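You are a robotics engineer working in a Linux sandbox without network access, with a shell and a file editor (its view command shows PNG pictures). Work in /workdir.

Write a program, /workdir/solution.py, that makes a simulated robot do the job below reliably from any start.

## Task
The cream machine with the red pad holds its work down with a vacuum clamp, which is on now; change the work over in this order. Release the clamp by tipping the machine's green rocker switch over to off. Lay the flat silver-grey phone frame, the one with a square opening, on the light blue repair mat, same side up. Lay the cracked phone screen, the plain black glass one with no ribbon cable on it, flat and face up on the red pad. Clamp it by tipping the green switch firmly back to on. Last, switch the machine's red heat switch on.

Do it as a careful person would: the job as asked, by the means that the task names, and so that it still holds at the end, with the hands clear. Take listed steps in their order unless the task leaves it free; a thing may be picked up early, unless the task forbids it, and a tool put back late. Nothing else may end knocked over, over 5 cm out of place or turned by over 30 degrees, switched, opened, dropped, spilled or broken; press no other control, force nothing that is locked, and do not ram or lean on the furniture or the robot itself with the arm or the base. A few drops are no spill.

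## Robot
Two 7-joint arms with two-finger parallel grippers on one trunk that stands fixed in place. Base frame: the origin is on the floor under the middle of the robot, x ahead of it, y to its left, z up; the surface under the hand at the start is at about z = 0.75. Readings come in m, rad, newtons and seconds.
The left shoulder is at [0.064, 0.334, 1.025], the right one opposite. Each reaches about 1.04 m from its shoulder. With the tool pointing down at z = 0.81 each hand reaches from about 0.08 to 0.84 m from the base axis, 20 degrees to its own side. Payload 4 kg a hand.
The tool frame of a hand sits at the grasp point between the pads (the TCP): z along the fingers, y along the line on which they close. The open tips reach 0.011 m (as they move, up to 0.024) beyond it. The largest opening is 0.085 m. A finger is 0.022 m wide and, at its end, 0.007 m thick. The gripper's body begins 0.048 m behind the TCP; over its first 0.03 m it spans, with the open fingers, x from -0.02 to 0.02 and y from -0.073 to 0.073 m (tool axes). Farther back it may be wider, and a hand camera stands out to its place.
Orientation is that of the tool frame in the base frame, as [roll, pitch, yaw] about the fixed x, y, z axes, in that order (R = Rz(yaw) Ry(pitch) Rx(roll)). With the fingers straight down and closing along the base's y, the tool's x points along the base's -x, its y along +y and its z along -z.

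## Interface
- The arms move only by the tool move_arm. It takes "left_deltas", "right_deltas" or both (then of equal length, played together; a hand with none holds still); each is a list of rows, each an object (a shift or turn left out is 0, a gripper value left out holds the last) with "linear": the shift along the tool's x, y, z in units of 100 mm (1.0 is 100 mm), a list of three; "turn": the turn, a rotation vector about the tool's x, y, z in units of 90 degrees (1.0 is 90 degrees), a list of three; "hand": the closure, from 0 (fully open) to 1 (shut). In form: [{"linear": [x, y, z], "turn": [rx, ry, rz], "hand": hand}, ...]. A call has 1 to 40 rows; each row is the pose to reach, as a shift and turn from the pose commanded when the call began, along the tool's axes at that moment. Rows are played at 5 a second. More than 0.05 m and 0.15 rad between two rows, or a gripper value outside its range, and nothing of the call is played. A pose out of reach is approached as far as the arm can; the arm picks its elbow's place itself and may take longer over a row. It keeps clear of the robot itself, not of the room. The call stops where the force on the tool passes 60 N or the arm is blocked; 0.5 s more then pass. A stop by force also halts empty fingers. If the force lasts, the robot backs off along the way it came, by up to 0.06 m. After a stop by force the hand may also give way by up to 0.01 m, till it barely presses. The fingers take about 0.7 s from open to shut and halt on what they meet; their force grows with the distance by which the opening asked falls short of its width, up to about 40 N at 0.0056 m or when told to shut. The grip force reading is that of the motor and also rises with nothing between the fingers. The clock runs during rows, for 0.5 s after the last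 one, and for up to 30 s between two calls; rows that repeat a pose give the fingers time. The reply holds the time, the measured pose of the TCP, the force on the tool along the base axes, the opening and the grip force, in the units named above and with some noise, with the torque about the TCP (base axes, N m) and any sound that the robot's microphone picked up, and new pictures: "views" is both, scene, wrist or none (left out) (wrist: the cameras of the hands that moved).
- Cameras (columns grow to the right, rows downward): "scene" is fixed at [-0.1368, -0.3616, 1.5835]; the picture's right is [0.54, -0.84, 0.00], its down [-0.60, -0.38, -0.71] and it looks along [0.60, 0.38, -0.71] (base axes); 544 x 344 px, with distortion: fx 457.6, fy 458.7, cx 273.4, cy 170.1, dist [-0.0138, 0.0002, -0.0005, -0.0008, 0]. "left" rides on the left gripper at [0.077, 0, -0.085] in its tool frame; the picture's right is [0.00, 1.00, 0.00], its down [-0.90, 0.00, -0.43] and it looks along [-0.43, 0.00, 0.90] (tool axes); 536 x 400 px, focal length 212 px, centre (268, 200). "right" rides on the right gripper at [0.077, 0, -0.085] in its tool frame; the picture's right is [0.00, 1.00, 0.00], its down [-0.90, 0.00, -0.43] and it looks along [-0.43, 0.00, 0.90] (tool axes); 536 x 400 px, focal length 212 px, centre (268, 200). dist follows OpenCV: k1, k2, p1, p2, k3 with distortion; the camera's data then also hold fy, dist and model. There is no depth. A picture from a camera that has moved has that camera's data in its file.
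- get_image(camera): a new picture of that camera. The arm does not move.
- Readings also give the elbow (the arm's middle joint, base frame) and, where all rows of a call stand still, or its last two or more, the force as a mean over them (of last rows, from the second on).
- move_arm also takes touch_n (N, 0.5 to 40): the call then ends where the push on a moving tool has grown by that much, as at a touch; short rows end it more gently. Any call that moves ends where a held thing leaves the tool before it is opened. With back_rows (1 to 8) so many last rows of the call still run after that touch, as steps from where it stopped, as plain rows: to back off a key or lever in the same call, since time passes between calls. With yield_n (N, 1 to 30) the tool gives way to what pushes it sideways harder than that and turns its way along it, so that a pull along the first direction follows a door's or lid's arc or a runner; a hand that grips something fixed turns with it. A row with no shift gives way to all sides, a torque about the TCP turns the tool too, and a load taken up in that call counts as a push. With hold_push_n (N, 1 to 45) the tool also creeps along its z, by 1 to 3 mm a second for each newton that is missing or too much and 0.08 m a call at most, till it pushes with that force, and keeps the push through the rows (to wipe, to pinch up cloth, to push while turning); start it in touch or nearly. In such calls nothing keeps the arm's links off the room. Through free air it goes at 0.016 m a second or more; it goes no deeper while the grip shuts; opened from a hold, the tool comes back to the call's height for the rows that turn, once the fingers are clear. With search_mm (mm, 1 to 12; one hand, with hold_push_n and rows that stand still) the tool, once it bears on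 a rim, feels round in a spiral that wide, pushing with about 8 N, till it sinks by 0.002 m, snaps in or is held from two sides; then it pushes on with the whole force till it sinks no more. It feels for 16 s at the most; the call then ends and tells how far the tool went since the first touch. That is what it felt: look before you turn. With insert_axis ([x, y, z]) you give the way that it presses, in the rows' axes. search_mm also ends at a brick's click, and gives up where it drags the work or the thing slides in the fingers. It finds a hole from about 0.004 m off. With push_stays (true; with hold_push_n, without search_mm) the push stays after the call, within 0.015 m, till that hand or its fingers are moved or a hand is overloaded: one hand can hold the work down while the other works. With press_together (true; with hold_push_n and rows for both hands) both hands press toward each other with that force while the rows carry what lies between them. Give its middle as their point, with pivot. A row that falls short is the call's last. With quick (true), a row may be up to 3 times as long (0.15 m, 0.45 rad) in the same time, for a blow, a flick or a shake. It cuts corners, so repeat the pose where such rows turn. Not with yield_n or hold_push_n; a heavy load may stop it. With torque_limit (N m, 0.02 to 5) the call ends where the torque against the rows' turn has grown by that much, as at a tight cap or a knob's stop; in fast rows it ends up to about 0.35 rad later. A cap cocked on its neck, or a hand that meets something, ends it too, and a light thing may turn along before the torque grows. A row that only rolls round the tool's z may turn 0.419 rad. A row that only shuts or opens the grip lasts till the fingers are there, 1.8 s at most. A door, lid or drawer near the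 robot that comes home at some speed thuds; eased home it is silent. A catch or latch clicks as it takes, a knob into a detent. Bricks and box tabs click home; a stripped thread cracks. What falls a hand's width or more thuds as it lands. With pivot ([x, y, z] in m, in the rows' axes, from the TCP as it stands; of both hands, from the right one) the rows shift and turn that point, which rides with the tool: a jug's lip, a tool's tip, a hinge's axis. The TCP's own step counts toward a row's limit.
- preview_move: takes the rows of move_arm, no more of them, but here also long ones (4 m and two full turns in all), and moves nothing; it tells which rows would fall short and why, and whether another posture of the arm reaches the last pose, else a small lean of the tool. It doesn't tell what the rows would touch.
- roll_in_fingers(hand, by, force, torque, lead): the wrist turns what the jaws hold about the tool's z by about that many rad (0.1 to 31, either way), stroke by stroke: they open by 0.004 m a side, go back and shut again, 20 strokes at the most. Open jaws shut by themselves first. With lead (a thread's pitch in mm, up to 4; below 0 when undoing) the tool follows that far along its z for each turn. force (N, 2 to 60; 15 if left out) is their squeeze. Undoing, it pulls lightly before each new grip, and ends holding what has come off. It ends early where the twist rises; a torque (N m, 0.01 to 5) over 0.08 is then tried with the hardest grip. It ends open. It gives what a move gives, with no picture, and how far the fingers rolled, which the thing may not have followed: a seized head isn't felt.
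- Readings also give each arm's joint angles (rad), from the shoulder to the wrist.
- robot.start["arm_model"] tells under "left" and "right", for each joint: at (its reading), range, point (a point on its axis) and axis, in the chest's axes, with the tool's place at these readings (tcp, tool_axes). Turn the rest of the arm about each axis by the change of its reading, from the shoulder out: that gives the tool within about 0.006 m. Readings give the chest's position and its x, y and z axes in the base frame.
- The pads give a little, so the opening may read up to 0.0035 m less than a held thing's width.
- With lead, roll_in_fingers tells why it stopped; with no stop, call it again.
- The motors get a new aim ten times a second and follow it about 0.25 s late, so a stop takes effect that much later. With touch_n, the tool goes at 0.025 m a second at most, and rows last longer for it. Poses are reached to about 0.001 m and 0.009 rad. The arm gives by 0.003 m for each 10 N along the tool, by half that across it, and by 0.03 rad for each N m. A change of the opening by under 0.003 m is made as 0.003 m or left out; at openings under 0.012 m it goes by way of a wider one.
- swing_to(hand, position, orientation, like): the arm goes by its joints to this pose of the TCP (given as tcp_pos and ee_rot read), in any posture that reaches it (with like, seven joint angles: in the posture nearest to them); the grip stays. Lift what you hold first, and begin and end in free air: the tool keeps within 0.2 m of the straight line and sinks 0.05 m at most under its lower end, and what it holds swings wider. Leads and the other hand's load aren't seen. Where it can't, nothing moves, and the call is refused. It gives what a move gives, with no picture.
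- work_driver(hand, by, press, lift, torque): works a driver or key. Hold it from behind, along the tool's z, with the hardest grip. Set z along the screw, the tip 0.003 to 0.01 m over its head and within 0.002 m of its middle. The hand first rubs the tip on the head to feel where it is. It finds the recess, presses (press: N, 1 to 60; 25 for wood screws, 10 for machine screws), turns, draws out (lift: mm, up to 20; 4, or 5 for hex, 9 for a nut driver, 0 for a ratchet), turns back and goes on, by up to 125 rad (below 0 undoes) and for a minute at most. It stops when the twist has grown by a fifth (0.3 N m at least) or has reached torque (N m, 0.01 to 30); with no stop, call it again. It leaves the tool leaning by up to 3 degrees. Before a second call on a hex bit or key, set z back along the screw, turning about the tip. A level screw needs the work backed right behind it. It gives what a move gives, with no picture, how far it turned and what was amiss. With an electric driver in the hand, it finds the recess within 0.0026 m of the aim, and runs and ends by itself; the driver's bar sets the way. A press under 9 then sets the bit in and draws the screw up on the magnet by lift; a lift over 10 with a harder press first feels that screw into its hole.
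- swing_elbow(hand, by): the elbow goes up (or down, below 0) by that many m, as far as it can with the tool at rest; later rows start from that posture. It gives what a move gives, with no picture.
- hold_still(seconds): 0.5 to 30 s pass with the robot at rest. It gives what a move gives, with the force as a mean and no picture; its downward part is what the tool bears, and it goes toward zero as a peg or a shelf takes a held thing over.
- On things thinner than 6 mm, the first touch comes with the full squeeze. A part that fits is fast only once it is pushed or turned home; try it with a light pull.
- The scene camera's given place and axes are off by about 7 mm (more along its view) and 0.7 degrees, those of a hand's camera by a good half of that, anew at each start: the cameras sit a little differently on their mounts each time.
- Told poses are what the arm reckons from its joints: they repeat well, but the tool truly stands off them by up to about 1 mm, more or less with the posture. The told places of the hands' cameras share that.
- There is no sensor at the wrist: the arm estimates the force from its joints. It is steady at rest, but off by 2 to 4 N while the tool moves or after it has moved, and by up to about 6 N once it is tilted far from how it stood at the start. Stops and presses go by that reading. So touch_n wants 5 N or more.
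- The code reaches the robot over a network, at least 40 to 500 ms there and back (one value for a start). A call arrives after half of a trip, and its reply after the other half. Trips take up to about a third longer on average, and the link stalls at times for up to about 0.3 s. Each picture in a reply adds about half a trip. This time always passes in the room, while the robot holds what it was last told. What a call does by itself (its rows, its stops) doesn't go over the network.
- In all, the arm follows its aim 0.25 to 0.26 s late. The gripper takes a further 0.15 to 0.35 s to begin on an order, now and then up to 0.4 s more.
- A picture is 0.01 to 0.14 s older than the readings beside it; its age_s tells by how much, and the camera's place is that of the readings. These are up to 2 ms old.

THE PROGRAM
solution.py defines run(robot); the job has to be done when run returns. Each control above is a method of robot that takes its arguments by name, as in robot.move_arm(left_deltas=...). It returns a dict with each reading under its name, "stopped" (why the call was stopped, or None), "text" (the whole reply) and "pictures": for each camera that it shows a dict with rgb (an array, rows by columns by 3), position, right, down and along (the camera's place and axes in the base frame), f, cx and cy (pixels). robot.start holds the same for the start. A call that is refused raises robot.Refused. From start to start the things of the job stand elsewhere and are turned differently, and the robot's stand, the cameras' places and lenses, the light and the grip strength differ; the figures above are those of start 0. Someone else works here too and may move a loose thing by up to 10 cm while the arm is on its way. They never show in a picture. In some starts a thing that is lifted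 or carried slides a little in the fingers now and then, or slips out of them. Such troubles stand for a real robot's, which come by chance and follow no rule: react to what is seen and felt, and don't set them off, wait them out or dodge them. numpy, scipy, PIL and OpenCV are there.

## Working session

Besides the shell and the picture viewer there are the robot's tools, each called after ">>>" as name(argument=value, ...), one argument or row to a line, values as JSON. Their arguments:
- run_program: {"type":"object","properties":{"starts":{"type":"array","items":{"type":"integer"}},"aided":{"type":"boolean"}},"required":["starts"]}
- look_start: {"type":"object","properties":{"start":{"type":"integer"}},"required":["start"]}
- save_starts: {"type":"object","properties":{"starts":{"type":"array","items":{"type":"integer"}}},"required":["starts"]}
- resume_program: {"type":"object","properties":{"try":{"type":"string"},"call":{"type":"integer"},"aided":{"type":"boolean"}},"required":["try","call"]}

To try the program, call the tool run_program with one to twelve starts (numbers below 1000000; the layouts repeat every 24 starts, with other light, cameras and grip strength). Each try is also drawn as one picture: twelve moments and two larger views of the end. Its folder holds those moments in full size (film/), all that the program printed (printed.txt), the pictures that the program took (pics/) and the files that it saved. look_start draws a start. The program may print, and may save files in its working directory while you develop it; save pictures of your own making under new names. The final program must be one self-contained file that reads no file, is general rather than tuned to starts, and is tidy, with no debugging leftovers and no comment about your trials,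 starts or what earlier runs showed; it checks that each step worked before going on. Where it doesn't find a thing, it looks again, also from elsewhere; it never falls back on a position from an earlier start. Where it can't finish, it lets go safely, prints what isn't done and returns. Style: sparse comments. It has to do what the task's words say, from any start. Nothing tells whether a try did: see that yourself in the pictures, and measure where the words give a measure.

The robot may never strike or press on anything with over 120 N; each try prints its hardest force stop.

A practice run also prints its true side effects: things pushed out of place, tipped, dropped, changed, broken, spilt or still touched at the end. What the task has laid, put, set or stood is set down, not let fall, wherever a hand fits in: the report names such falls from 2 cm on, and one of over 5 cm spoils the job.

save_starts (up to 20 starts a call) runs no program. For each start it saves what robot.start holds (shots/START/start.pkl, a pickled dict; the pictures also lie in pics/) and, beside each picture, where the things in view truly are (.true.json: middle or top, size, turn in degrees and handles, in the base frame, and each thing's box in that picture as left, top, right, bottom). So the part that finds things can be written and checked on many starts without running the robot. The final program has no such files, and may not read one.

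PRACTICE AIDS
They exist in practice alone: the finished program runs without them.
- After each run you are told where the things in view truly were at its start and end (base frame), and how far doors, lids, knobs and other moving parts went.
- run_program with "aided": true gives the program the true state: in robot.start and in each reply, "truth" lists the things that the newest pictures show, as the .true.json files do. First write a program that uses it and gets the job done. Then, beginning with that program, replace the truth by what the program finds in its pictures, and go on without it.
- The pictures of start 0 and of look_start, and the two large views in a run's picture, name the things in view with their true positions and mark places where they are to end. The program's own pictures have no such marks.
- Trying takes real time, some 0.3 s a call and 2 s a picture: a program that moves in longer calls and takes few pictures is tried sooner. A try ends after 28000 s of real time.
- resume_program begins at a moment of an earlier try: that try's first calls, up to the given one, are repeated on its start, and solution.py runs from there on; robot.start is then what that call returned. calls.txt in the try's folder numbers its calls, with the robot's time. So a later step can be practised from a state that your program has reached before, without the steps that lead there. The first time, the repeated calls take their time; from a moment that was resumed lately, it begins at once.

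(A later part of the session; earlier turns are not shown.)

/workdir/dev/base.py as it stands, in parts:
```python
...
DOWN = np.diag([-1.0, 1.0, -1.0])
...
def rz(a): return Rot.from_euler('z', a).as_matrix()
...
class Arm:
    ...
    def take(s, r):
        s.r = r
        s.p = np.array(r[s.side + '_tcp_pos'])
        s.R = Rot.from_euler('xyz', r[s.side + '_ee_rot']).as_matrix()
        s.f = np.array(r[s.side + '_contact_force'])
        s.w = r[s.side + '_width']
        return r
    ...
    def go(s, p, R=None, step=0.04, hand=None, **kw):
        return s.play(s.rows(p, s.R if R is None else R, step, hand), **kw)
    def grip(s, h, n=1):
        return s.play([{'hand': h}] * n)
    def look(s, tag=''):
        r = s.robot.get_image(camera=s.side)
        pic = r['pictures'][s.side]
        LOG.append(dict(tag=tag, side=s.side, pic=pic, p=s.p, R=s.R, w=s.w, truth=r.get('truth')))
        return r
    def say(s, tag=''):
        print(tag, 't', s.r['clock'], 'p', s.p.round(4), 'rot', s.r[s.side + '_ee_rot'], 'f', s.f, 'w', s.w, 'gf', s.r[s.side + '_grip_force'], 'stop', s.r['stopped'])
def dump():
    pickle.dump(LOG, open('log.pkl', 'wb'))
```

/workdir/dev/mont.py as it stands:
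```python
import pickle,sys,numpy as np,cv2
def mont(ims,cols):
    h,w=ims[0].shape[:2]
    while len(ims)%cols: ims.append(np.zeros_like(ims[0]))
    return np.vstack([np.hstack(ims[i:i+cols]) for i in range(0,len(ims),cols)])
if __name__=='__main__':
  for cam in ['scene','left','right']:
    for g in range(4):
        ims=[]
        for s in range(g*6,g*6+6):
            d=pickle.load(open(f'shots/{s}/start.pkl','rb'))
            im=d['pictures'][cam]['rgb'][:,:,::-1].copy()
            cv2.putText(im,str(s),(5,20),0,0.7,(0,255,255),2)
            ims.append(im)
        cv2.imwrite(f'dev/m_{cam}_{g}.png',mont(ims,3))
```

>>> run_program(
  starts=[0],
  aided=true,
)

```text
start 0: the program ran to its end; ended at 19 s after 17 calls; force stops 0; side effects: none; picture: runs/003_start0/film.png
truly, at the start (base frame, m): vacuum switch middle [0.35, -0.205, 0.811], turned to 9.0 degrees (shut -9.0, open 9.0); phone midframe middle [0.435, -0.235, 0.832], turned -83.0 degrees; silicone repair mat middle [0.447, 0.151, 0.753], turned -90.0 degrees; cracked phone screen middle [0.347, 0.213, 0.754], turned -93.0 degrees; separator pad top [0.45, -0.255, 0.83], turned -90.0 degrees; heat switch middle [0.35, -0.175, 0.811], turned to -9.0 degrees (shut -9.0, open 9.0); temperature dial middle [0.349, -0.325, 0.818], turned to 0.0 degrees (shut 0.0, open 270.0); heated screen separator middle [0.412, -0.255, 0.79], turned -90.0 degrees; tweezer leaf middle [0.389, 0.021, 0.757], turned to -0.0 degrees (shut 0.0, open 3.0); black tweezers middle [0.387, 0.018, 0.754], turned -132.0 degrees; cross precision screwdriver middle [0.437, 0.01, 0.759], turned 26.0 degrees; cleaning brush middle [0.458, 0.076, 0.761], turned 45.0 degrees; small glue tube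 middle [0.377, -0.008, 0.757], turned -142.0 degrees; flux syringe middle [0.43, -0.017, 0.759], turned 26.0 degrees; steel probe middle [0.448, 0.026, 0.755], turned 18.0 degrees; nylon pry stick middle [0.452, 0.04, 0.754], turned 26.0 degrees
truly, at the end (base frame, m): vacuum switch middle [0.35, -0.205, 0.811], turned to 9.0 degrees (shut -9.0, open 9.0); phone midframe middle [0.435, -0.235, 0.832], turned -83.0 degrees; silicone repair mat middle [0.447, 0.151, 0.753], turned -90.0 degrees; cracked phone screen middle [0.347, 0.213, 0.754], turned -93.0 degrees; separator pad top [0.45, -0.255, 0.83], turned -90.0 degrees; heat switch middle [0.35, -0.175, 0.811], turned to -9.0 degrees (shut -9.0, open 9.0); spare phone display middle [0.387, 0.447, 0.761], turned -91.0 degrees; spare phone display middle [0.385, 0.446, 0.758], turned -92.0 degrees; spare phone display middle [0.384, 0.445, 0.755], turned -94.0 degrees; charging plug middle [0.478, 0.399, 0.755], turned 93.0 degrees; sensor flex board middle [0.465, 0.355, 0.755], turned -90.0 degrees; spare phone display middle [0.384, 0.445, 0.752], turned -94.0 degrees; double wipe sachet middle [0.488, 0.431, 0.752], turned -75.0 degrees; connector bracket middle [0.465, 0.336, 0.753], turned -90.0 degrees; wet wipe sachet middle [0.506, 0.429, 0.75], turned -101.0 degrees; label scrap middle [0.418, 0.304, 0.753], turned -90.0 degrees
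truly, parts that move: vacuum switch turns from -9 (shut) to 9 (open) degrees: 9 at the start, 9 to 9 on the way, 9 at the end; heat switch turns from -9 (shut) to 9 (open) degrees: -9 at the start, -9 to -9 on the way, -9 at the end; temperature dial turns from 0 (shut) to 270 (open) degrees: 0 at the start, 0 to 0 on the way, 0 at the end; tweezer leaf turns from 0 (shut) to 3 (open) degrees: -0 at the start, -0 to -0 on the way, -0 at the end; glass cleaner spray trigger turns from 0 (shut) to 20 (open) degrees: -0 at the start, -0 to -0 on the way, -0 at the end; curing box lid turns from 0 (shut) to 105 (open) degrees: -0 at the start, -0 to -0 on the way, -0 at the end
 t 1.9 p [ 0.4692 -0.2546  0.9494] rot [-3.142, 0.0, -3.142] f [-0.1  0.3 -0.7] w 0.0851 gf 0.0 stop None
taken
dict_keys(['stopped', 'text', 'taken', 'truth', 'pictures'])
 t 3.3 p [ 0.48   -0.2344  0.8699] rot [-3.142, 0.0, 3.14] f [ 1.  -0.3 -0.7] w 0.0851 gf 0.1 stop None
clock: 3.3
left_tcp_pos: [0.3708, 0.0652, 1.1679]
left_ee_rot: [-3.141, 0.0, -3.141]
left_contact_force: [1.0, 0.5, 0.1]
left_torque: [-0.11, 0.13, 0.04]
left_width: 0.0851
left_grip_force: 0.1
left_joint angles: [0.749, 0.23, 0.063, 1.203, -0.014, 1.709, 2.452]
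left_elbow: [0.1341, 0.268, 1.434]
right_tcp_pos: [0.48, -0.2344, 0.8699]
right_ee_rot: [-3.142, 0.0, 3.14]
right_contact_force: [1.0, -0.3, -0.7]
right_torque: [-0.16, 0.26, 0.18]
right_width: 0.0851
right_grip_force: 0.1
right_joint angles: [2.56, -0.951, 1.773, 1.852, 0.998, 1.248, 2.03]
right_elbow: [0.351, -0.505, 1.274]
right joints allow a turn about the tool's z of: [5.76, -1.222]
chest position: [-0.0002, -0.0001, 1.0248]
chest axes: [[1.0, 0.0, 0.0], [0.0, 1.0, 0.0], [0.0, 0.0, 1.0]]
 t 4.7 p [ 0.3801 -0.1916  0.8704] rot [-3.142, 0.004, -3.142] f [ 1.4 -0.2 -0.4] w 0.0851 gf 0.1 stop None
 t 8.1 p [ 0.35   -0.1898  0.86  ] rot [3.136, 0.004, -1.566] f [0.1 1.1 0.1] w 0.0851 gf 0.1 stop None
 t 11.4 p [ 0.3503 -0.2045  0.8603] rot [-3.133, 0.002, 3.136] f [ 0.1  0.3 -2.4] w 0.0 gf 31.2 stop None
 t 12.9 p [ 0.4002 -0.2552  1.0003] rot [3.133, 0.0, -3.138] f [ 0.1 -0.6 -2. ] w 0.0851 gf 0.1 stop None
 t 14.9 p [0.4804 0.1506 0.9305] rot [-3.14, -0.002, -3.141] f [0.5 0.4 1.3] w 0.0851 gf 0.1 stop None
 t 16.7 p [0.3899 0.2129 0.8101] rot [-3.141, 0.002, 3.14] f [ 0.3 -0.9  0.4] w 0.0851 gf 0.0 stop None
 t 18.6 p [0.4195 0.4008 0.8999] rot [-3.14, 0.0, -3.141] f [-0.1 -0.3 -0.2] w 0.0851 gf 0.0 stop None
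```

```bash
cd /workdir; ls runs/003_start0 runs/003_start0/pics; cat > dev/showlog.py <<'E'
import pickle,sys,numpy as np,cv2
sys.path.insert(0,'/workdir/dev')
from mont import mont
L=pickle.load(open(sys.argv[1]+'/log.pkl','rb'))
idx=[int(a) for a in sys.argv[2:]] or range(len(L))
ims=[]
for i in idx:
    e=L[i]; im=e['pic']['rgb'][:,:,::-1].copy(); cv2.putText(im,f"{i} {e['tag']}",(5,390),0,0.6,(0,255,255),2); ims.append(im)
cv2.imwrite('/workdir/dev/v.png',mont(ims,3 if len(ims)>4 else 2 if len(ims)>1 else 1))
E
python3 dev/showlog.py runs/003_start0
```

```text
runs/003_start0:
calls.txt
film
film.png
log.pkl
pics
printed.txt
solution.py

runs/003_start0/pics:
000_left.json
000_left.png
000_right.json
000_right.png
000_scene.json
000_scene.png
002_right.json
002_right.png
004_right.json
004_right.png
006_right.json
006_right.png
009_right.json
009_right.png
011_right.json
011_right.png
015_left.json
015_left.png
017_left.json
017_left.png
019_left.json
019_left.png
```

View /workdir/dev/v.png

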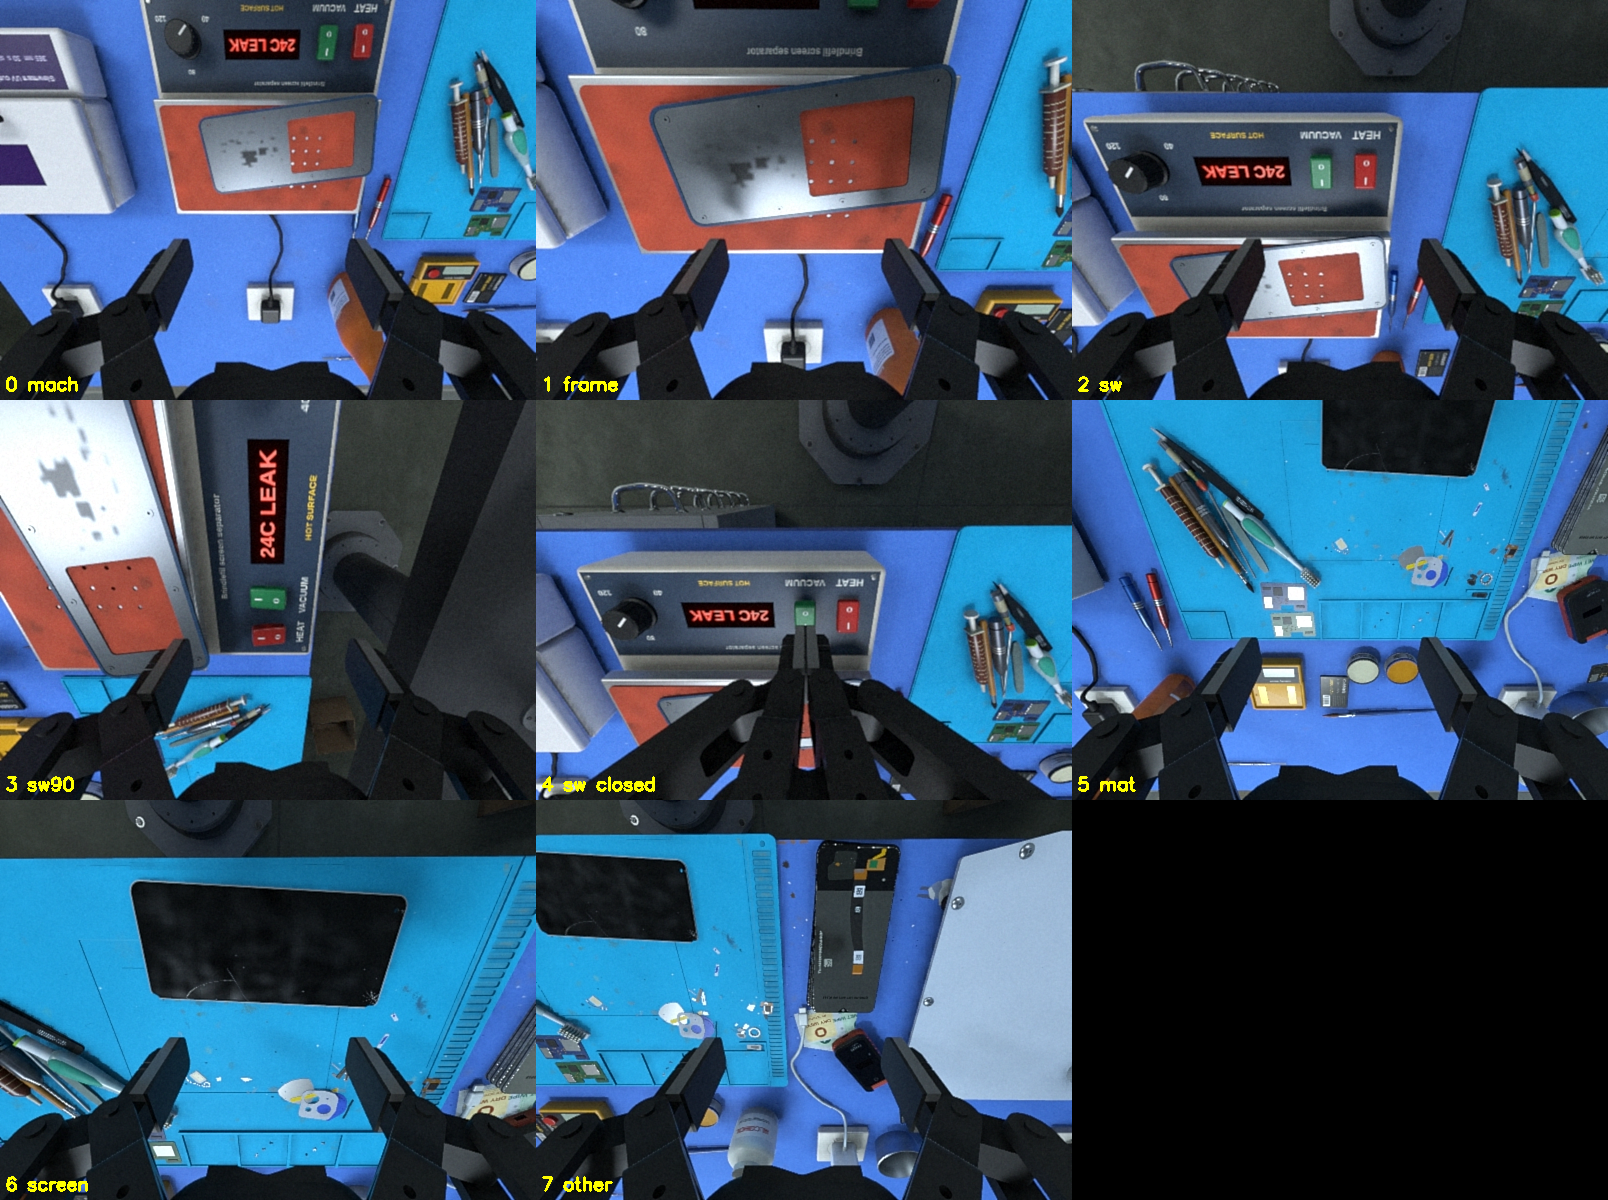

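```bash
cd /workdir; cat > dev/geo.py <<'E'
import numpy as np,cv2,pickle
def proj(pic,P):
    d=np.asarray(P,float)-pic['position']
    z=d@pic['along']; x=d@pic['right']/z; y=d@pic['down']/z
    if 'dist' in pic and pic['dist'] is not None:
        k1,k2,p1,p2,k3=pic['dist']; r2=x*x+y*y; k=1+k1*r2+k2*r2*r2+k3*r2**3
        x,y=x*k+2*p1*x*y+p2*(r2+2*x*x), y*k+p1*(r2+2*y*y)+2*p2*x*y
    return np.stack([pic['f']*x+pic['cx'],pic.get('fy',pic['f'])*y+pic['cy']],-1)
def ortho(pic,x0,x1,y0,y1,z,res):
    xs=np.arange(x0,x1,res); ys=np.arange(y0,y1,res)
    X,Y=np.meshgrid(xs,ys,indexing='ij')
    uv=proj(pic,np.stack([X,Y,np.full_like(X,z)],-1)).astype(np.float32)
    return cv2.remap(pic['rgb'],uv[...,0],uv[...,1],cv2.INTER_CUBIC)
def grid(im,x0,y0,res,step=0.01,lab=2):
    im=im[:,:,::-1].copy(); h,w=im.shape[:2]
    ov=im.copy()
    for k in range(int(np.ceil(x0/step)),int((x0+h*res)/step)+1):
        r=int(round((k*step-x0)/res)); cv2.line(ov,(0,r),(w,r),(0,255,255),1)
        if k%lab==0: cv2.putText(im,f'{k*step:.2f}',(0,r),0,0.4,(0,255,255),1); cv2.putText(ov,f'{k*step:.2f}',(0,r),0,0.4,(0,255,255),1)
    for k in range(int(np.ceil(y0/step)),int((y0+w*res)/step)+1):
        c=int(round((k*step-y0)/res)); cv2.line(ov,(c,0),(c,h),(0,255,255),1)
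        if k%lab==0: cv2.putText(im,f'{k*step:.2f}',(c,12),0,0.4,(0,255,255),1); cv2.putText(ov,f'{k*step:.2f}',(c,12),0,0.4,(0,255,255),1)
    return cv2.addWeighted(im,0.75,ov,0.25,0)
E
python3 - <<'E'
import sys; sys.path.insert(0,'dev')
from geo import *
L=pickle.load(open('runs/003_start0/log.pkl','rb'))
a=grid(ortho(L[2]['pic'],0.32,0.39,-0.30,-0.15,0.813,0.0002),0.32,-0.30,0.0002)
b=grid(ortho(L[3]['pic'],0.32,0.39,-0.30,-0.15,0.813,0.0002),0.32,-0.30,0.0002)
c=grid(ortho(L[1]['pic'],0.37,0.52,-0.36,-0.135,0.832,0.0003),0.37,-0.36,0.0003)
w=min(a.shape[1],c.shape[1])
A=np.vstack([a[:,:w],b[:,:w],c[:,:w]])
d=grid(ortho(L[5]['pic'],0.28,0.62,-0.09,0.40,0.753,0.0006),0.28,-0.09,0.0006,0.02)
e=grid(ortho(L[6]['pic'],0.28,0.62,-0.09,0.40,0.753,0.0006),0.28,-0.09,0.0006,0.02)
B=np.vstack([d,e]); B=np.vstack([B,np.zeros((A.shape[0]-B.shape[0],B.shape[1],3),np.uint8)])
cv2.imwrite('dev/v.png',np.hstack([A,B]))
T={}
for e in L:
    for t in e['truth'] if isinstance(e['truth'],list) else e['truth']['things']: T[t['name']]=t
for n,t in T.items(): print(n,t.get('centre'),t.get('size'),t.get('yaw'),t.get('foot_top_z'))
import glob
print(sorted(set((round(pickle.load(open(f,'rb'))['pictures']['left']['f']),tuple(pickle.load(open(f,'rb'))['pictures']['left'].keys()),pickle.load(open(f,'rb'))['pictures']['left']['rgb'].shape) for f in glob.glob('shots/*/start.pkl'))))
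E
```

```text
vacuum switch [0.35, -0.205, 0.811] None None None
phone midframe [0.435, -0.235, 0.832] [0.158, 0.074, 0.002] -83.0 [0.83, 0.833]
silicone repair mat [0.447, 0.151, 0.753] [0.45, 0.3, 0.006] -90.0 [0.75, 0.756]
cracked phone screen [0.347, 0.213, 0.754] [0.16, 0.074, 0.002] -93.0 [0.753, 0.755]
separator pad None [0.19, 0.104] -90.0 None
heat switch [0.35, -0.175, 0.811] None None None
heated screen separator [0.412, -0.255, 0.79] [0.21, 0.195, 0.08] -90.0 [0.75, 0.83]
temperature dial [0.349, -0.325, 0.818] None None None
heated screen separator cord [0.611, -0.245, 0.76] None None None
flat precision screwdriver [0.555, -0.122, 0.755] [0.118, 0.013, 0.011] 3.0 [0.75, 0.761]
star precision screwdriver [0.55, -0.095, 0.755] [0.118, 0.013, 0.011] -6.0 [0.75, 0.761]
glass cleaner spray [0.71, -0.12, 0.862] [0.099, 0.052, 0.225] 170.0 [0.75, 0.975]
flux syringe [0.43, -0.017, 0.759] [0.117, 0.013, 0.013] 26.0 [0.753, 0.766]
heated screen separator plug [0.735, -0.25, 0.765] [0.036, 0.04, 0.043] -90.0 [0.743, 0.786]
cross precision screwdriver [0.437, 0.01, 0.759] [0.118, 0.013, 0.012] 26.0 [0.753, 0.765]
flux brush [0.452, 0.006, 0.756] [0.146, 0.008, 0.007] 26.0 [0.753, 0.76]
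small glue tube [0.377, -0.008, 0.757] [0.056, 0.008, 0.007] -142.0 [0.753, 0.76]
tweezer leaf [0.389, 0.021, 0.757] None None None
black tweezers [0.387, 0.018, 0.754] [0.122, 0.011, 0.002] -132.0 [0.753, 0.755]
sim card [0.456, 0.152, 0.753] [0.014, 0.014, 0.001] -90.0 [0.753, 0.754]
cleaning brush [0.458, 0.076, 0.761] [0.135, 0.02, 0.018] 45.0 [0.748, 0.773]
phone circuit board [0.57, 0.084, 0.754] [0.06, 0.04, 0.002] -88.0 [0.753, 0.755]
steel opening pick [0.474, 0.239, 0.753] [0.033, 0.032, 0.0] -90.0 [0.753, 0.753]
polyimide tape strip [0.482, 0.246, 0.754] [0.026, 0.013, 0.0] -90.0 [0.753, 0.754]
camera lens cover [0.49, 0.259, 0.755] [0.034, 0.038, 0.001] -90.0 [0.753, 0.757]
nylon pry stick [0.452, 0.04, 0.754] [0.085, 0.009, 0.003] 26.0 [0.753, 0.756]
side key [0.449, 0.277, 0.754] [0.011, 0.018, 0.001] -90.0 [0.753, 0.754]
label scrap [0.418, 0.304, 0.753] [0.007, 0.014, 0.0] -90.0 [0.753, 0.753]
sim eject pin [0.461, 0.151, 0.753] [0.02, 0.015, 0.001] -90.0 [0.753, 0.754]
plastic opening pick [0.497, 0.272, 0.754] [0.033, 0.028, 0.001] -5.0 [0.754, 0.755]
spare phone display [0.384, 0.445, 0.752] [0.073, 0.163, 0.003] -94.0 [0.75, 0.754]
charging plug [0.478, 0.399, 0.755] [0.012, 0.006, 0.027] 93.0 [0.752, 0.758]
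sensor flex board [0.465, 0.355, 0.755] [0.015, 0.017, 0.002] -90.0 [0.754, 0.756]
double wipe sachet [0.488, 0.431, 0.752] [0.079, 0.049, 0.001] -75.0 [0.75, 0.754]
connector bracket [0.465, 0.336, 0.753] [0.01, 0.008, 0.0] -90.0 [0.753, 0.753]
wet wipe sachet [0.506, 0.429, 0.75] [0.05, 0.052, 0.001] -101.0 [0.75, 0.751]
[(212, ('position', 'right', 'down', 'along', 'f', 'cx', 'cy', 'age_s', 'rgb'), (400, 536, 3))]
```

View /workdir/dev/v.png

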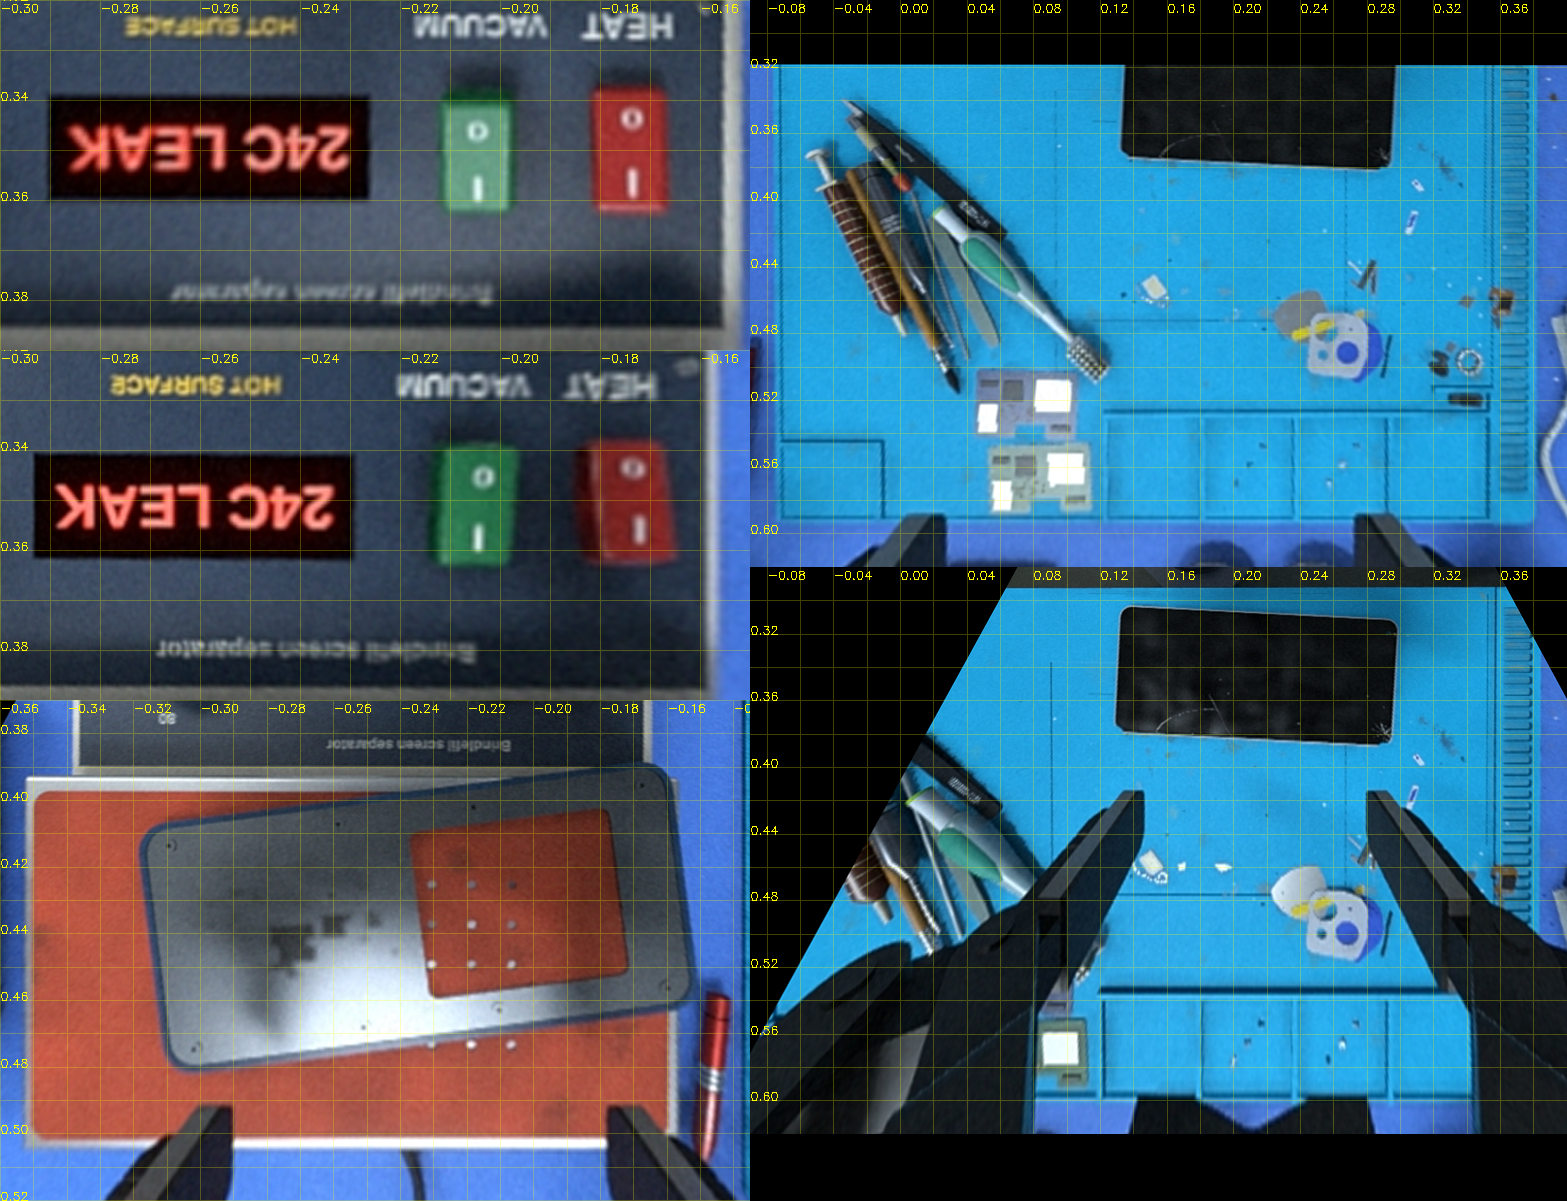

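```bash
cd /workdir; cat dev/base.py > solution.py; cat >> solution.py <<'E'
def tip(w):
    s = w / 2 - 0.005
    return 0.011 + np.sqrt(0.05715**2 - s * s) - 0.0431
def things(r):
    t = r['truth']
    return {x['name']: x for x in (t if isinstance(t, list) else t['things'])}
def extra(A):
    print('   ', {k: v for k, v in A.r.items() if not k.startswith(('left', 'right', 'chest')) and k not in ('text', 'truth', 'pictures', 'clock')})
def press(A, c, sgn, F):
    p = np.array([c[0] + sgn * 0.0165, c[1], 0.86])
    A.go(p, DOWN, hand=1); A.go(p, DOWN); A.say('above')
    A.go(p - [0, 0, 0.03], DOWN, step=0.002, touch_n=F); A.say('pressed'); extra(A)
    A.take(A.robot.hold_still(seconds=0.5)); A.say('still'); extra(A)
    A.go(p + [0, 0, 0.01], DOWN)
    A.go([c[0] + 0.06, c[1], 0.87], DOWN, hand=0)
    r = A.look('after'); T = things(r); print(T['vacuum switch']['now'], T['heat switch']['now'])
def pick(A, t, yaw0):
    c = np.array(t['centre']); a = np.radians(t['yaw'])
    a = (a - yaw0 + np.pi / 2) % np.pi - np.pi / 2 + yaw0
    R = rz(a) @ DOWN
    z = t['foot_top_z'][0]
    A.go([c[0], c[1], z + 0.07], R, hand=0)
    A.go([c[0], c[1], z + 0.025], R); A.look('hover')
    A.go([c[0], c[1], z + 0.0], R, step=0.002, touch_n=6); A.say('touch'); extra(A)
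    A.take(A.robot.hold_still(seconds=0.5)); A.say('still')
    A.go([c[0], c[1], A.p[2] + 0.005], R); A.say('up')
    A.grip(1); A.say('grip'); extra(A)
    A.look('grip')
    A.go(A.p + [0, 0, 0.03], R, step=0.01); A.say('lift')
    r = A.look('lift'); print(things(r).get(t['name']))
def place(A, p, a):
    R = rz(a) @ DOWN
    A.go([A.p[0], A.p[1], 0.88]); A.go([p[0], p[1], 0.88], R, step=0.03); A.say('carried'); extra(A)
    A.go([p[0], p[1], p[2] + 0.025], R, step=0.02); A.say('hover'); A.look('hover')
    A.go([p[0], p[1], p[2] + 0.005], R, step=0.002, touch_n=6); A.say('touch')
    A.grip(0); A.say('open'); extra(A)
    A.go([p[0], p[1], 0.88], R); A.look('placed')
def run(robot):
    L, R = Arm(robot, 'left'), Arm(robot, 'right')
    T = things(robot.start)
    try:
        press(R, T['vacuum switch']['centre'], -1, 10)
        pick(L, T['cracked phone screen'], np.pi / 2)
        L.go([0.35, 0.5, 0.9])
        pick(R, T['phone midframe'], -np.pi / 2)
        c = T['cracked phone screen']['centre']
        place(R, [c[0], c[1] - 0.05, 0.753], -np.pi / 2)
        R.go([0.35, -0.2, 0.95]); R.go([0.3, -0.55, 1.0])
        place(L, T['separator pad']['top'], np.pi / 2)
        L.go([0.35, 0.3, 0.95])
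        R.go([0.35, -0.2, 0.95], DOWN)
        press(R, T['vacuum switch']['centre'], 1, 10)
        press(R, T['heat switch']['centre'], 1, 10)
    finally:
        dump()
E
```

```text
(no output)
```

>>> run_program(
  starts=[0],
  aided=true,
)

```text
start 0: the program crashed; ended at 45 s after 33 calls; force stops 0; side effects: none; picture: runs/004_start0/film.png
truly, at the start (base frame, m): vacuum switch middle [0.35, -0.205, 0.811], turned to 9.0 degrees (shut -9.0, open 9.0); phone midframe middle [0.435, -0.235, 0.832], turned -83.0 degrees; silicone repair mat middle [0.447, 0.151, 0.753], turned -90.0 degrees; cracked phone screen middle [0.347, 0.213, 0.754], turned -93.0 degrees; separator pad top [0.45, -0.255, 0.83], turned -90.0 degrees; heat switch middle [0.35, -0.175, 0.811], turned to -9.0 degrees (shut -9.0, open 9.0); temperature dial middle [0.349, -0.325, 0.818], turned to 0.0 degrees (shut 0.0, open 270.0); heated screen separator middle [0.412, -0.255, 0.79], turned -90.0 degrees; tweezer leaf middle [0.389, 0.021, 0.757], turned to -0.0 degrees (shut 0.0, open 3.0); black tweezers middle [0.387, 0.018, 0.754], turned -132.0 degrees; cross precision screwdriver middle [0.437, 0.01, 0.759], turned 26.0 degrees; cleaning brush middle [0.458, 0.076, 0.761], turned 45.0 degrees; small glue tube middle [0.377, -0.008, 0.757], turned -142.0 degrees; flux syringe middle [0.43, -0.017, 0.759], turned 26.0 degrees; steel probe middle [0.448, 0.026, 0.755], turned 18.0 degrees; nylon pry stick middle [0.452, 0.04, 0.754], turned 26.0 degrees
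truly, at the end (base frame, m): vacuum switch middle [0.35, -0.205, 0.811], turned to -9.0 degrees (shut -9.0, open 9.0); phone midframe middle [0.47, -0.231, 0.832], turned -84.0 degrees; silicone repair mat middle [0.447, 0.151, 0.753], turned -90.0 degrees; cracked phone screen middle [0.349, 0.213, 0.754], turned -93.0 degrees; heat switch middle [0.35, -0.175, 0.811], turned to -9.0 degrees (shut -9.0, open 9.0); small glue tube middle [0.377, -0.008, 0.757], turned -142.0 degrees; flux syringe middle [0.43, -0.017, 0.759], turned 26.0 degrees; cross precision screwdriver middle [0.437, 0.01, 0.759], turned 26.0 degrees; tweezer leaf middle [0.389, 0.021, 0.757], turned to -0.0 degrees (shut 0.0, open 3.0); flux brush middle [0.452, 0.006, 0.756], turned 26.0 degrees; black tweezers middle [0.387, 0.018, 0.754], turned -132.0 degrees; steel probe middle [0.449, 0.026, 0.755], turned 18.0 degrees; spare phone display middle [0.387, 0.447, 0.761], turned -91.0 degrees; spare phone display middle [0.385, 0.446, 0.758], turned -92.0 degrees; spare phone display middle [0.384, 0.445, 0.755], turned -94.0 degrees; nylon pry stick middle [0.452, 0.04, 0.754], turned 26.0 degrees
truly, parts that move: vacuum switch turns from -9 (shut) to 9 (open) degrees: 9 at the start, -9 to 9 on the way, -9 at the end; heat switch turns from -9 (shut) to 9 (open) degrees: -9 at the start, -9 to -9 on the way, -9 at the end; temperature dial turns from 0 (shut) to 270 (open) degrees: 0 at the start, 0 to 0 on the way, 0 at the end; tweezer leaf turns from 0 (shut) to 3 (open) degrees: -0 at the start, -0 to -0 on the way, -0 at the end
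 lies on the row's line, as far along as the tool got"}
still t 36.5 p [ 0.4357 -0.235   0.8414] rot [3.14, -0.001, 1.691] f [-0.4  0.2  2.2] w 0.0851 gf 1.3 stop None
up t 37.3 p [ 0.435  -0.2356  0.8448] rot [-3.14, -0.002, 1.69] f [ 0.4 -0.7 -0.9] w 0.0848 gf 0.0 stop None
grip t 39.0 p [ 0.4345 -0.2341  0.8563] rot [3.14, 0.003, 1.691] f [-2.7 -0.3 16.6] w 0.0 gf 22.8 stop stopped in row 1 (right hand): the held thing left the tool; the commanded pose is now the measured one
    {'stopped': 'stopped in row 1 (right hand): the held thing left the tool; the commanded pose is now the measured one', 'stopped in row 1 (right hand)': 'the held thing left the tool; the commanded pose is now the measured one'}
lift t 40.2 p [ 0.4345 -0.2348  0.8719] rot [3.136, 0.004, 1.691] f [ 0.6 -0.7 -1.1] w 0.0 gf 32.6 stop stopped in row 4 (right hand): the held thing left the tool; the commanded pose is now the measured one
{'name': 'phone midframe', 'centre': [0.47, -0.231, 0.832], 'size': [0.158, 0.074, 0.002], 'yaw': -84.0, 'tilt': 0, 'foot_top_z': [0.83, 0.833]}
carried t 43.7 p [ 0.3933 -0.0371  0.8806] rot [3.135, -0.002, 1.63] f [-0.1 -0.4 -1. ] w 0.0 gf 32.2 stop None
    {'stopped': None}
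hover t 44.5 p [ 0.3924 -0.0362  0.8797] rot [3.138, -0.007, 1.623] f [-0.4 -0.4 -0.5] w 0.0 gf 32.6 stop None
Traceback (most recent call last):
  File "solution.py", line 90, in run
    place(R, [c[0], c[1] - 0.05, 0.753], -np.pi / 2)
    ~~~~~^^^^^^^^^^^^^^^^^^^^^^^^^^^^^^^^^^^^^^^^^^^
  File "solution.py", line 78, in place
    A.go([p[0], p[1], p[2] + 0.005], R, step=0.002, touch_n=6); A.say('touch')
    ~~~~^^^^^^^^^^^^^^^^^^^^^^^^^^^^^^^^^^^^^^^^^^^^^^^^^^^^^^
  File "solution.py", line 32, in go
    return s.play(s.rows(p, s.R if R is None else R, step, hand), **kw)
           ~~~~~~^^^^^^^^^^^^^^^^^^^^^^^^^^^^^^^^^^^^^^^^^^^^^^^^^^^^^^
  File "solution.py", line 30, in play
    return s.take(s.robot.move_arm(**{s.side + '_deltas': rows}, **kw))
                  ~~~~~~~~~~~~~~~~^^^^^^^^^^^^^^^^^^^^^^^^^^^^^^^^^^^^
Refused: the rows must be a list of 1 to 40 entries
```

```bash
cd /workdir; head -36 runs/004_start0/printed.txt | cut -c1-420; python3 dev/showlog.py runs/004_start0 0 1 2 3 4 5
```

```text
above t 3.0 p [ 0.3342 -0.2055  0.8601] rot [3.138, 0.0, 3.14] f [-0.3  0.7 -0.8] w 0.0 gf 32.1 stop None
pressed t 6.6 p [ 0.3331 -0.2043  0.8383] rot [-3.142, 0.002, -3.136] f [-0.4  0.2  0.5] w 0.0 gf 29.6 stop stopped in row 15 (right hand): the force on the tool changed by as much as was asked; the commanded pose now lies on the row's line, as far along as the tool got
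    {'stopped': "stopped in row 15 (right hand): the force on the tool changed by as much as was asked; the commanded pose now lies on the row's line, as far along as the tool got", 'stopped in row 15 (right hand)': "the force on the tool changed by as much as was asked; the commanded pose now lies on the row's line, as far along as the tool got"}
still t 7.7 p [ 0.3337 -0.2051  0.8385] rot [-3.142, 0.002, -3.138] f [-0.3  0.6  0.2] w 0.0 gf 29.9 stop None
    {'stopped': None}
-9.0 -9.0
touch t 17.1 p [0.3469 0.2126 0.7638] rot [-3.141, -0.002, -1.623] f [ 0.3 -0.3  0.9] w 0.0851 gf 0.1 stop stopped in row 10 (left hand): the force on the tool changed by as much as was asked; the commanded pose now lies on the row's line, as far along as the tool got
    {'stopped': "stopped in row 10 (left hand): the force on the tool changed by as much as was asked; the commanded pose now lies on the row's line, as far along as the tool got", 'stopped in row 10 (left hand)': "the force on the tool changed by as much as was asked; the commanded pose now lies on the row's line, as far along as the tool got"}
still t 18.2 p [0.3469 0.2126 0.7638] rot [-3.141, -0.003, -1.623] f [0.1 0.  0.7] w 0.0851 gf 0.4 stop None
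up t 19.0 p [0.3469 0.2125 0.7684] rot [-3.141, -0.003, -1.623] f [ 0.5 -0.2  0. ] w 0.0851 gf 0.1 stop None
grip t 24.6 p [0.3476 0.2122 0.7779] rot [-3.136, -0.004, -1.625] f [-2.7 -0.6 25.4] w 0.0 gf 6.5 stop None
    {'stopped': None}
lift t 25.9 p [0.3467 0.2131 0.7939] rot [-3.142, 0.004, -1.625] f [-1.1 -1.1 -0.1] w 0.002 gf 0.1 stop stopped in row 4 (left hand): the held thing left the tool; the commanded pose is now the measured one
{'name': 'cracked phone screen', 'centre': [0.349, 0.213, 0.754], 'size': [0.16, 0.074, 0.002], 'yaw': -93.0, 'tilt': 0, 'foot_top_z': [0.753, 0.755]}
touch t 35.4 p [ 0.4358 -0.2349  0.8412] rot [3.135, 0.004, 1.692] f [-0.9 -0.4  1.5] w 0.0851 gf 1.0 stop stopped in row 11 (right hand): the force on the tool changed by as much as was asked; the commanded pose now lies on the row's line, as far along as the tool got
    {'stopped': "stopped in row 11 (right hand): the force on the tool changed by as much as was asked; the commanded pose now lies on the row's line, as far along as the tool got", 'stopped in row 11 (right hand)': "the force on the tool changed by as much as was asked; the commanded pose now lies on the row's line, as far along as the tool got"}
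still t 36.5 p [ 0.4357 -0.235   0.8414] rot [3.14, -0.001, 1.691] f [-0.4  0.2  2.2] w 0.0851 gf 1.3 stop None
up t 37.3 p [ 0.435  -0.2356  0.8448] rot [-3.14, -0.002, 1.69] f [ 0.4 -0.7 -0.9] w 0.0848 gf 0.0 stop None
grip t 39.0 p [ 0.4345 -0.2341  0.8563] rot [3.14, 0.003, 1.691] f [-2.7 -0.3 16.6] w 0.0 gf 22.8 stop stopped in row 1 (right hand): the held thing left the tool; the commanded pose is now the measured one
    {'stopped': 'stopped in row 1 (right hand): the held thing left the tool; the commanded pose is now the measured one', 'stopped in row 1 (right hand)': 'the held thing left the tool; the commanded pose is now the measured one'}
lift t 40.2 p [ 0.4345 -0.2348  0.8719] rot [3.136, 0.004, 1.691] f [ 0.6 -0.7 -1.1] w 0.0 gf 32.6 stop stopped in row 4 (right hand): the held thing left the tool; the commanded pose is now the measured one
{'name': 'phone midframe', 'centre': [0.47, -0.231, 0.832], 'size': [0.158, 0.074, 0.002], 'yaw': -84.0, 'tilt': 0, 'foot_top_z': [0.83, 0.833]}
carried t 43.7 p [ 0.3933 -0.0371  0.8806] rot [3.135, -0.002, 1.63] f [-0.1 -0.4 -1. ] w 0.0 gf 32.2 stop None
    {'stopped': None}
hover t 44.5 p [ 0.3924 -0.0362  0.8797] rot [3.138, -0.007, 1.623] f [-0.4 -0.4 -0.5] w 0.0 gf 32.6 stop None
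Traceback (most recent call last):
  File "solution.py", line 90, in run
    place(R, [c[0], c[1] - 0.05, 0.753], -np.pi / 2)
    ~~~~~^^^^^^^^^^^^^^^^^^^^^^^^^^^^^^^^^^^^^^^^^^^
  File "solution.py", line 78, in place
    A.go([p[0], p[1], p[2] + 0.005], R, step=0.002, touch_n=6); A.say('touch')
    ~~~~^^^^^^^^^^^^^^^^^^^^^^^^^^^^^^^^^^^^^^^^^^^^^^^^^^^^^^
```

View /workdir/dev/v.png

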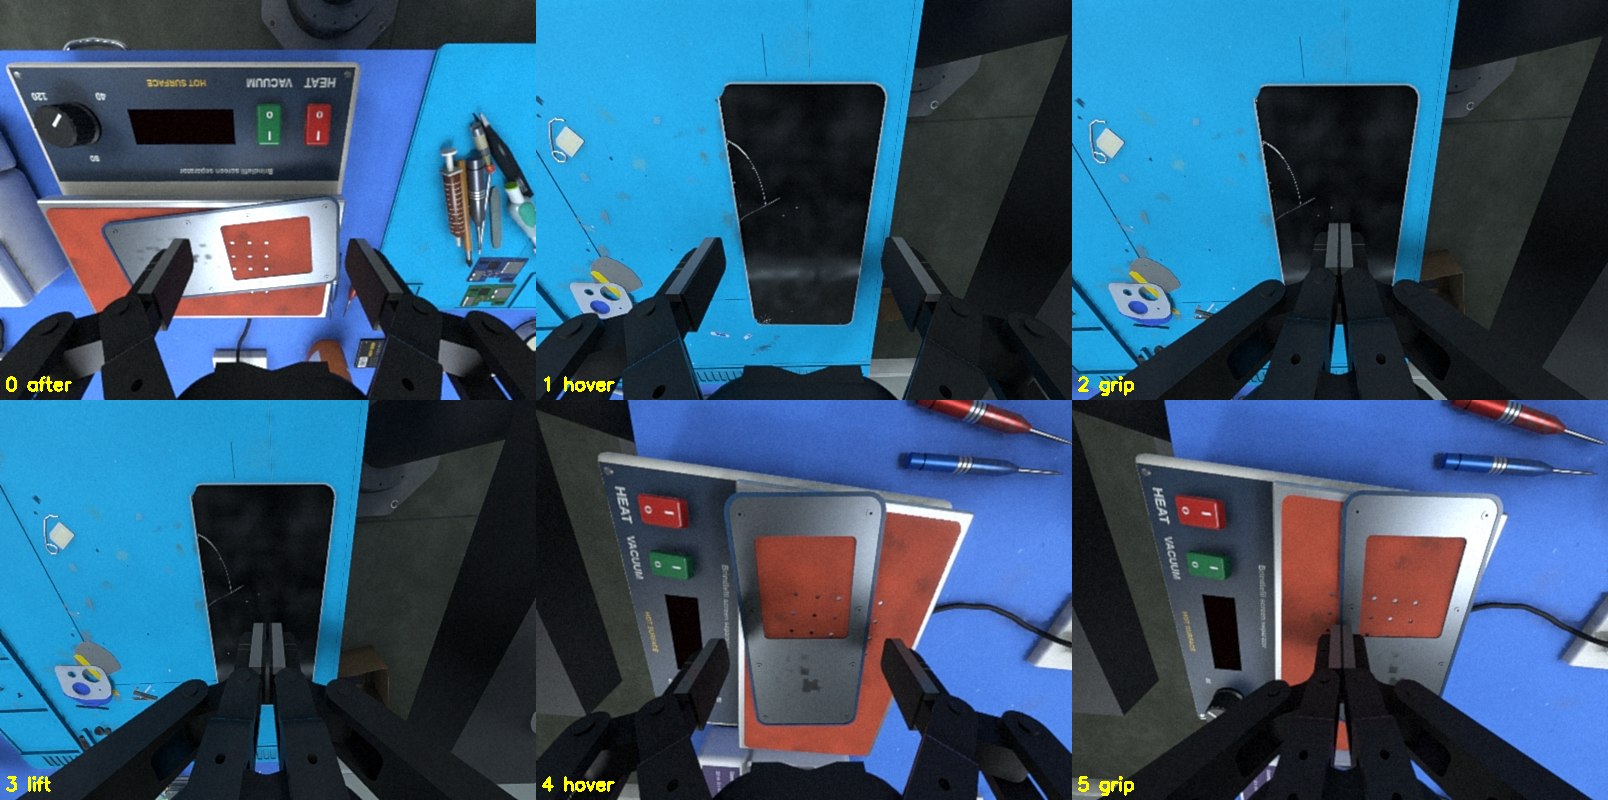

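```bash
cd /workdir; cat dev/base.py > solution.py; cat >> solution.py <<'E'
def run(robot):
    L, R = Arm(robot, 'left'), Arm(robot, 'right')
    Rr = rz(np.pi/2) @ DOWN
    p = np.array([0.36, 0.095, 0.80])
    L.go(p, Rr)
    for h in [0, 0.04, 0.08, 0.12, 0.16, 0.2, 0.3, 0.5, 1]:
        L.go([p[0], p[1], 0.785], Rr); L.grip(h); L.say('h %.2f' % h)
        L.go([p[0], p[1], 0.755], Rr, step=0.001, touch_n=6); print('     ', L.p, L.w, L.f, 'tip', round(L.p[2]-0.753,4), L.r['left_ee_rot'])
E
```

```text
(no output)
```

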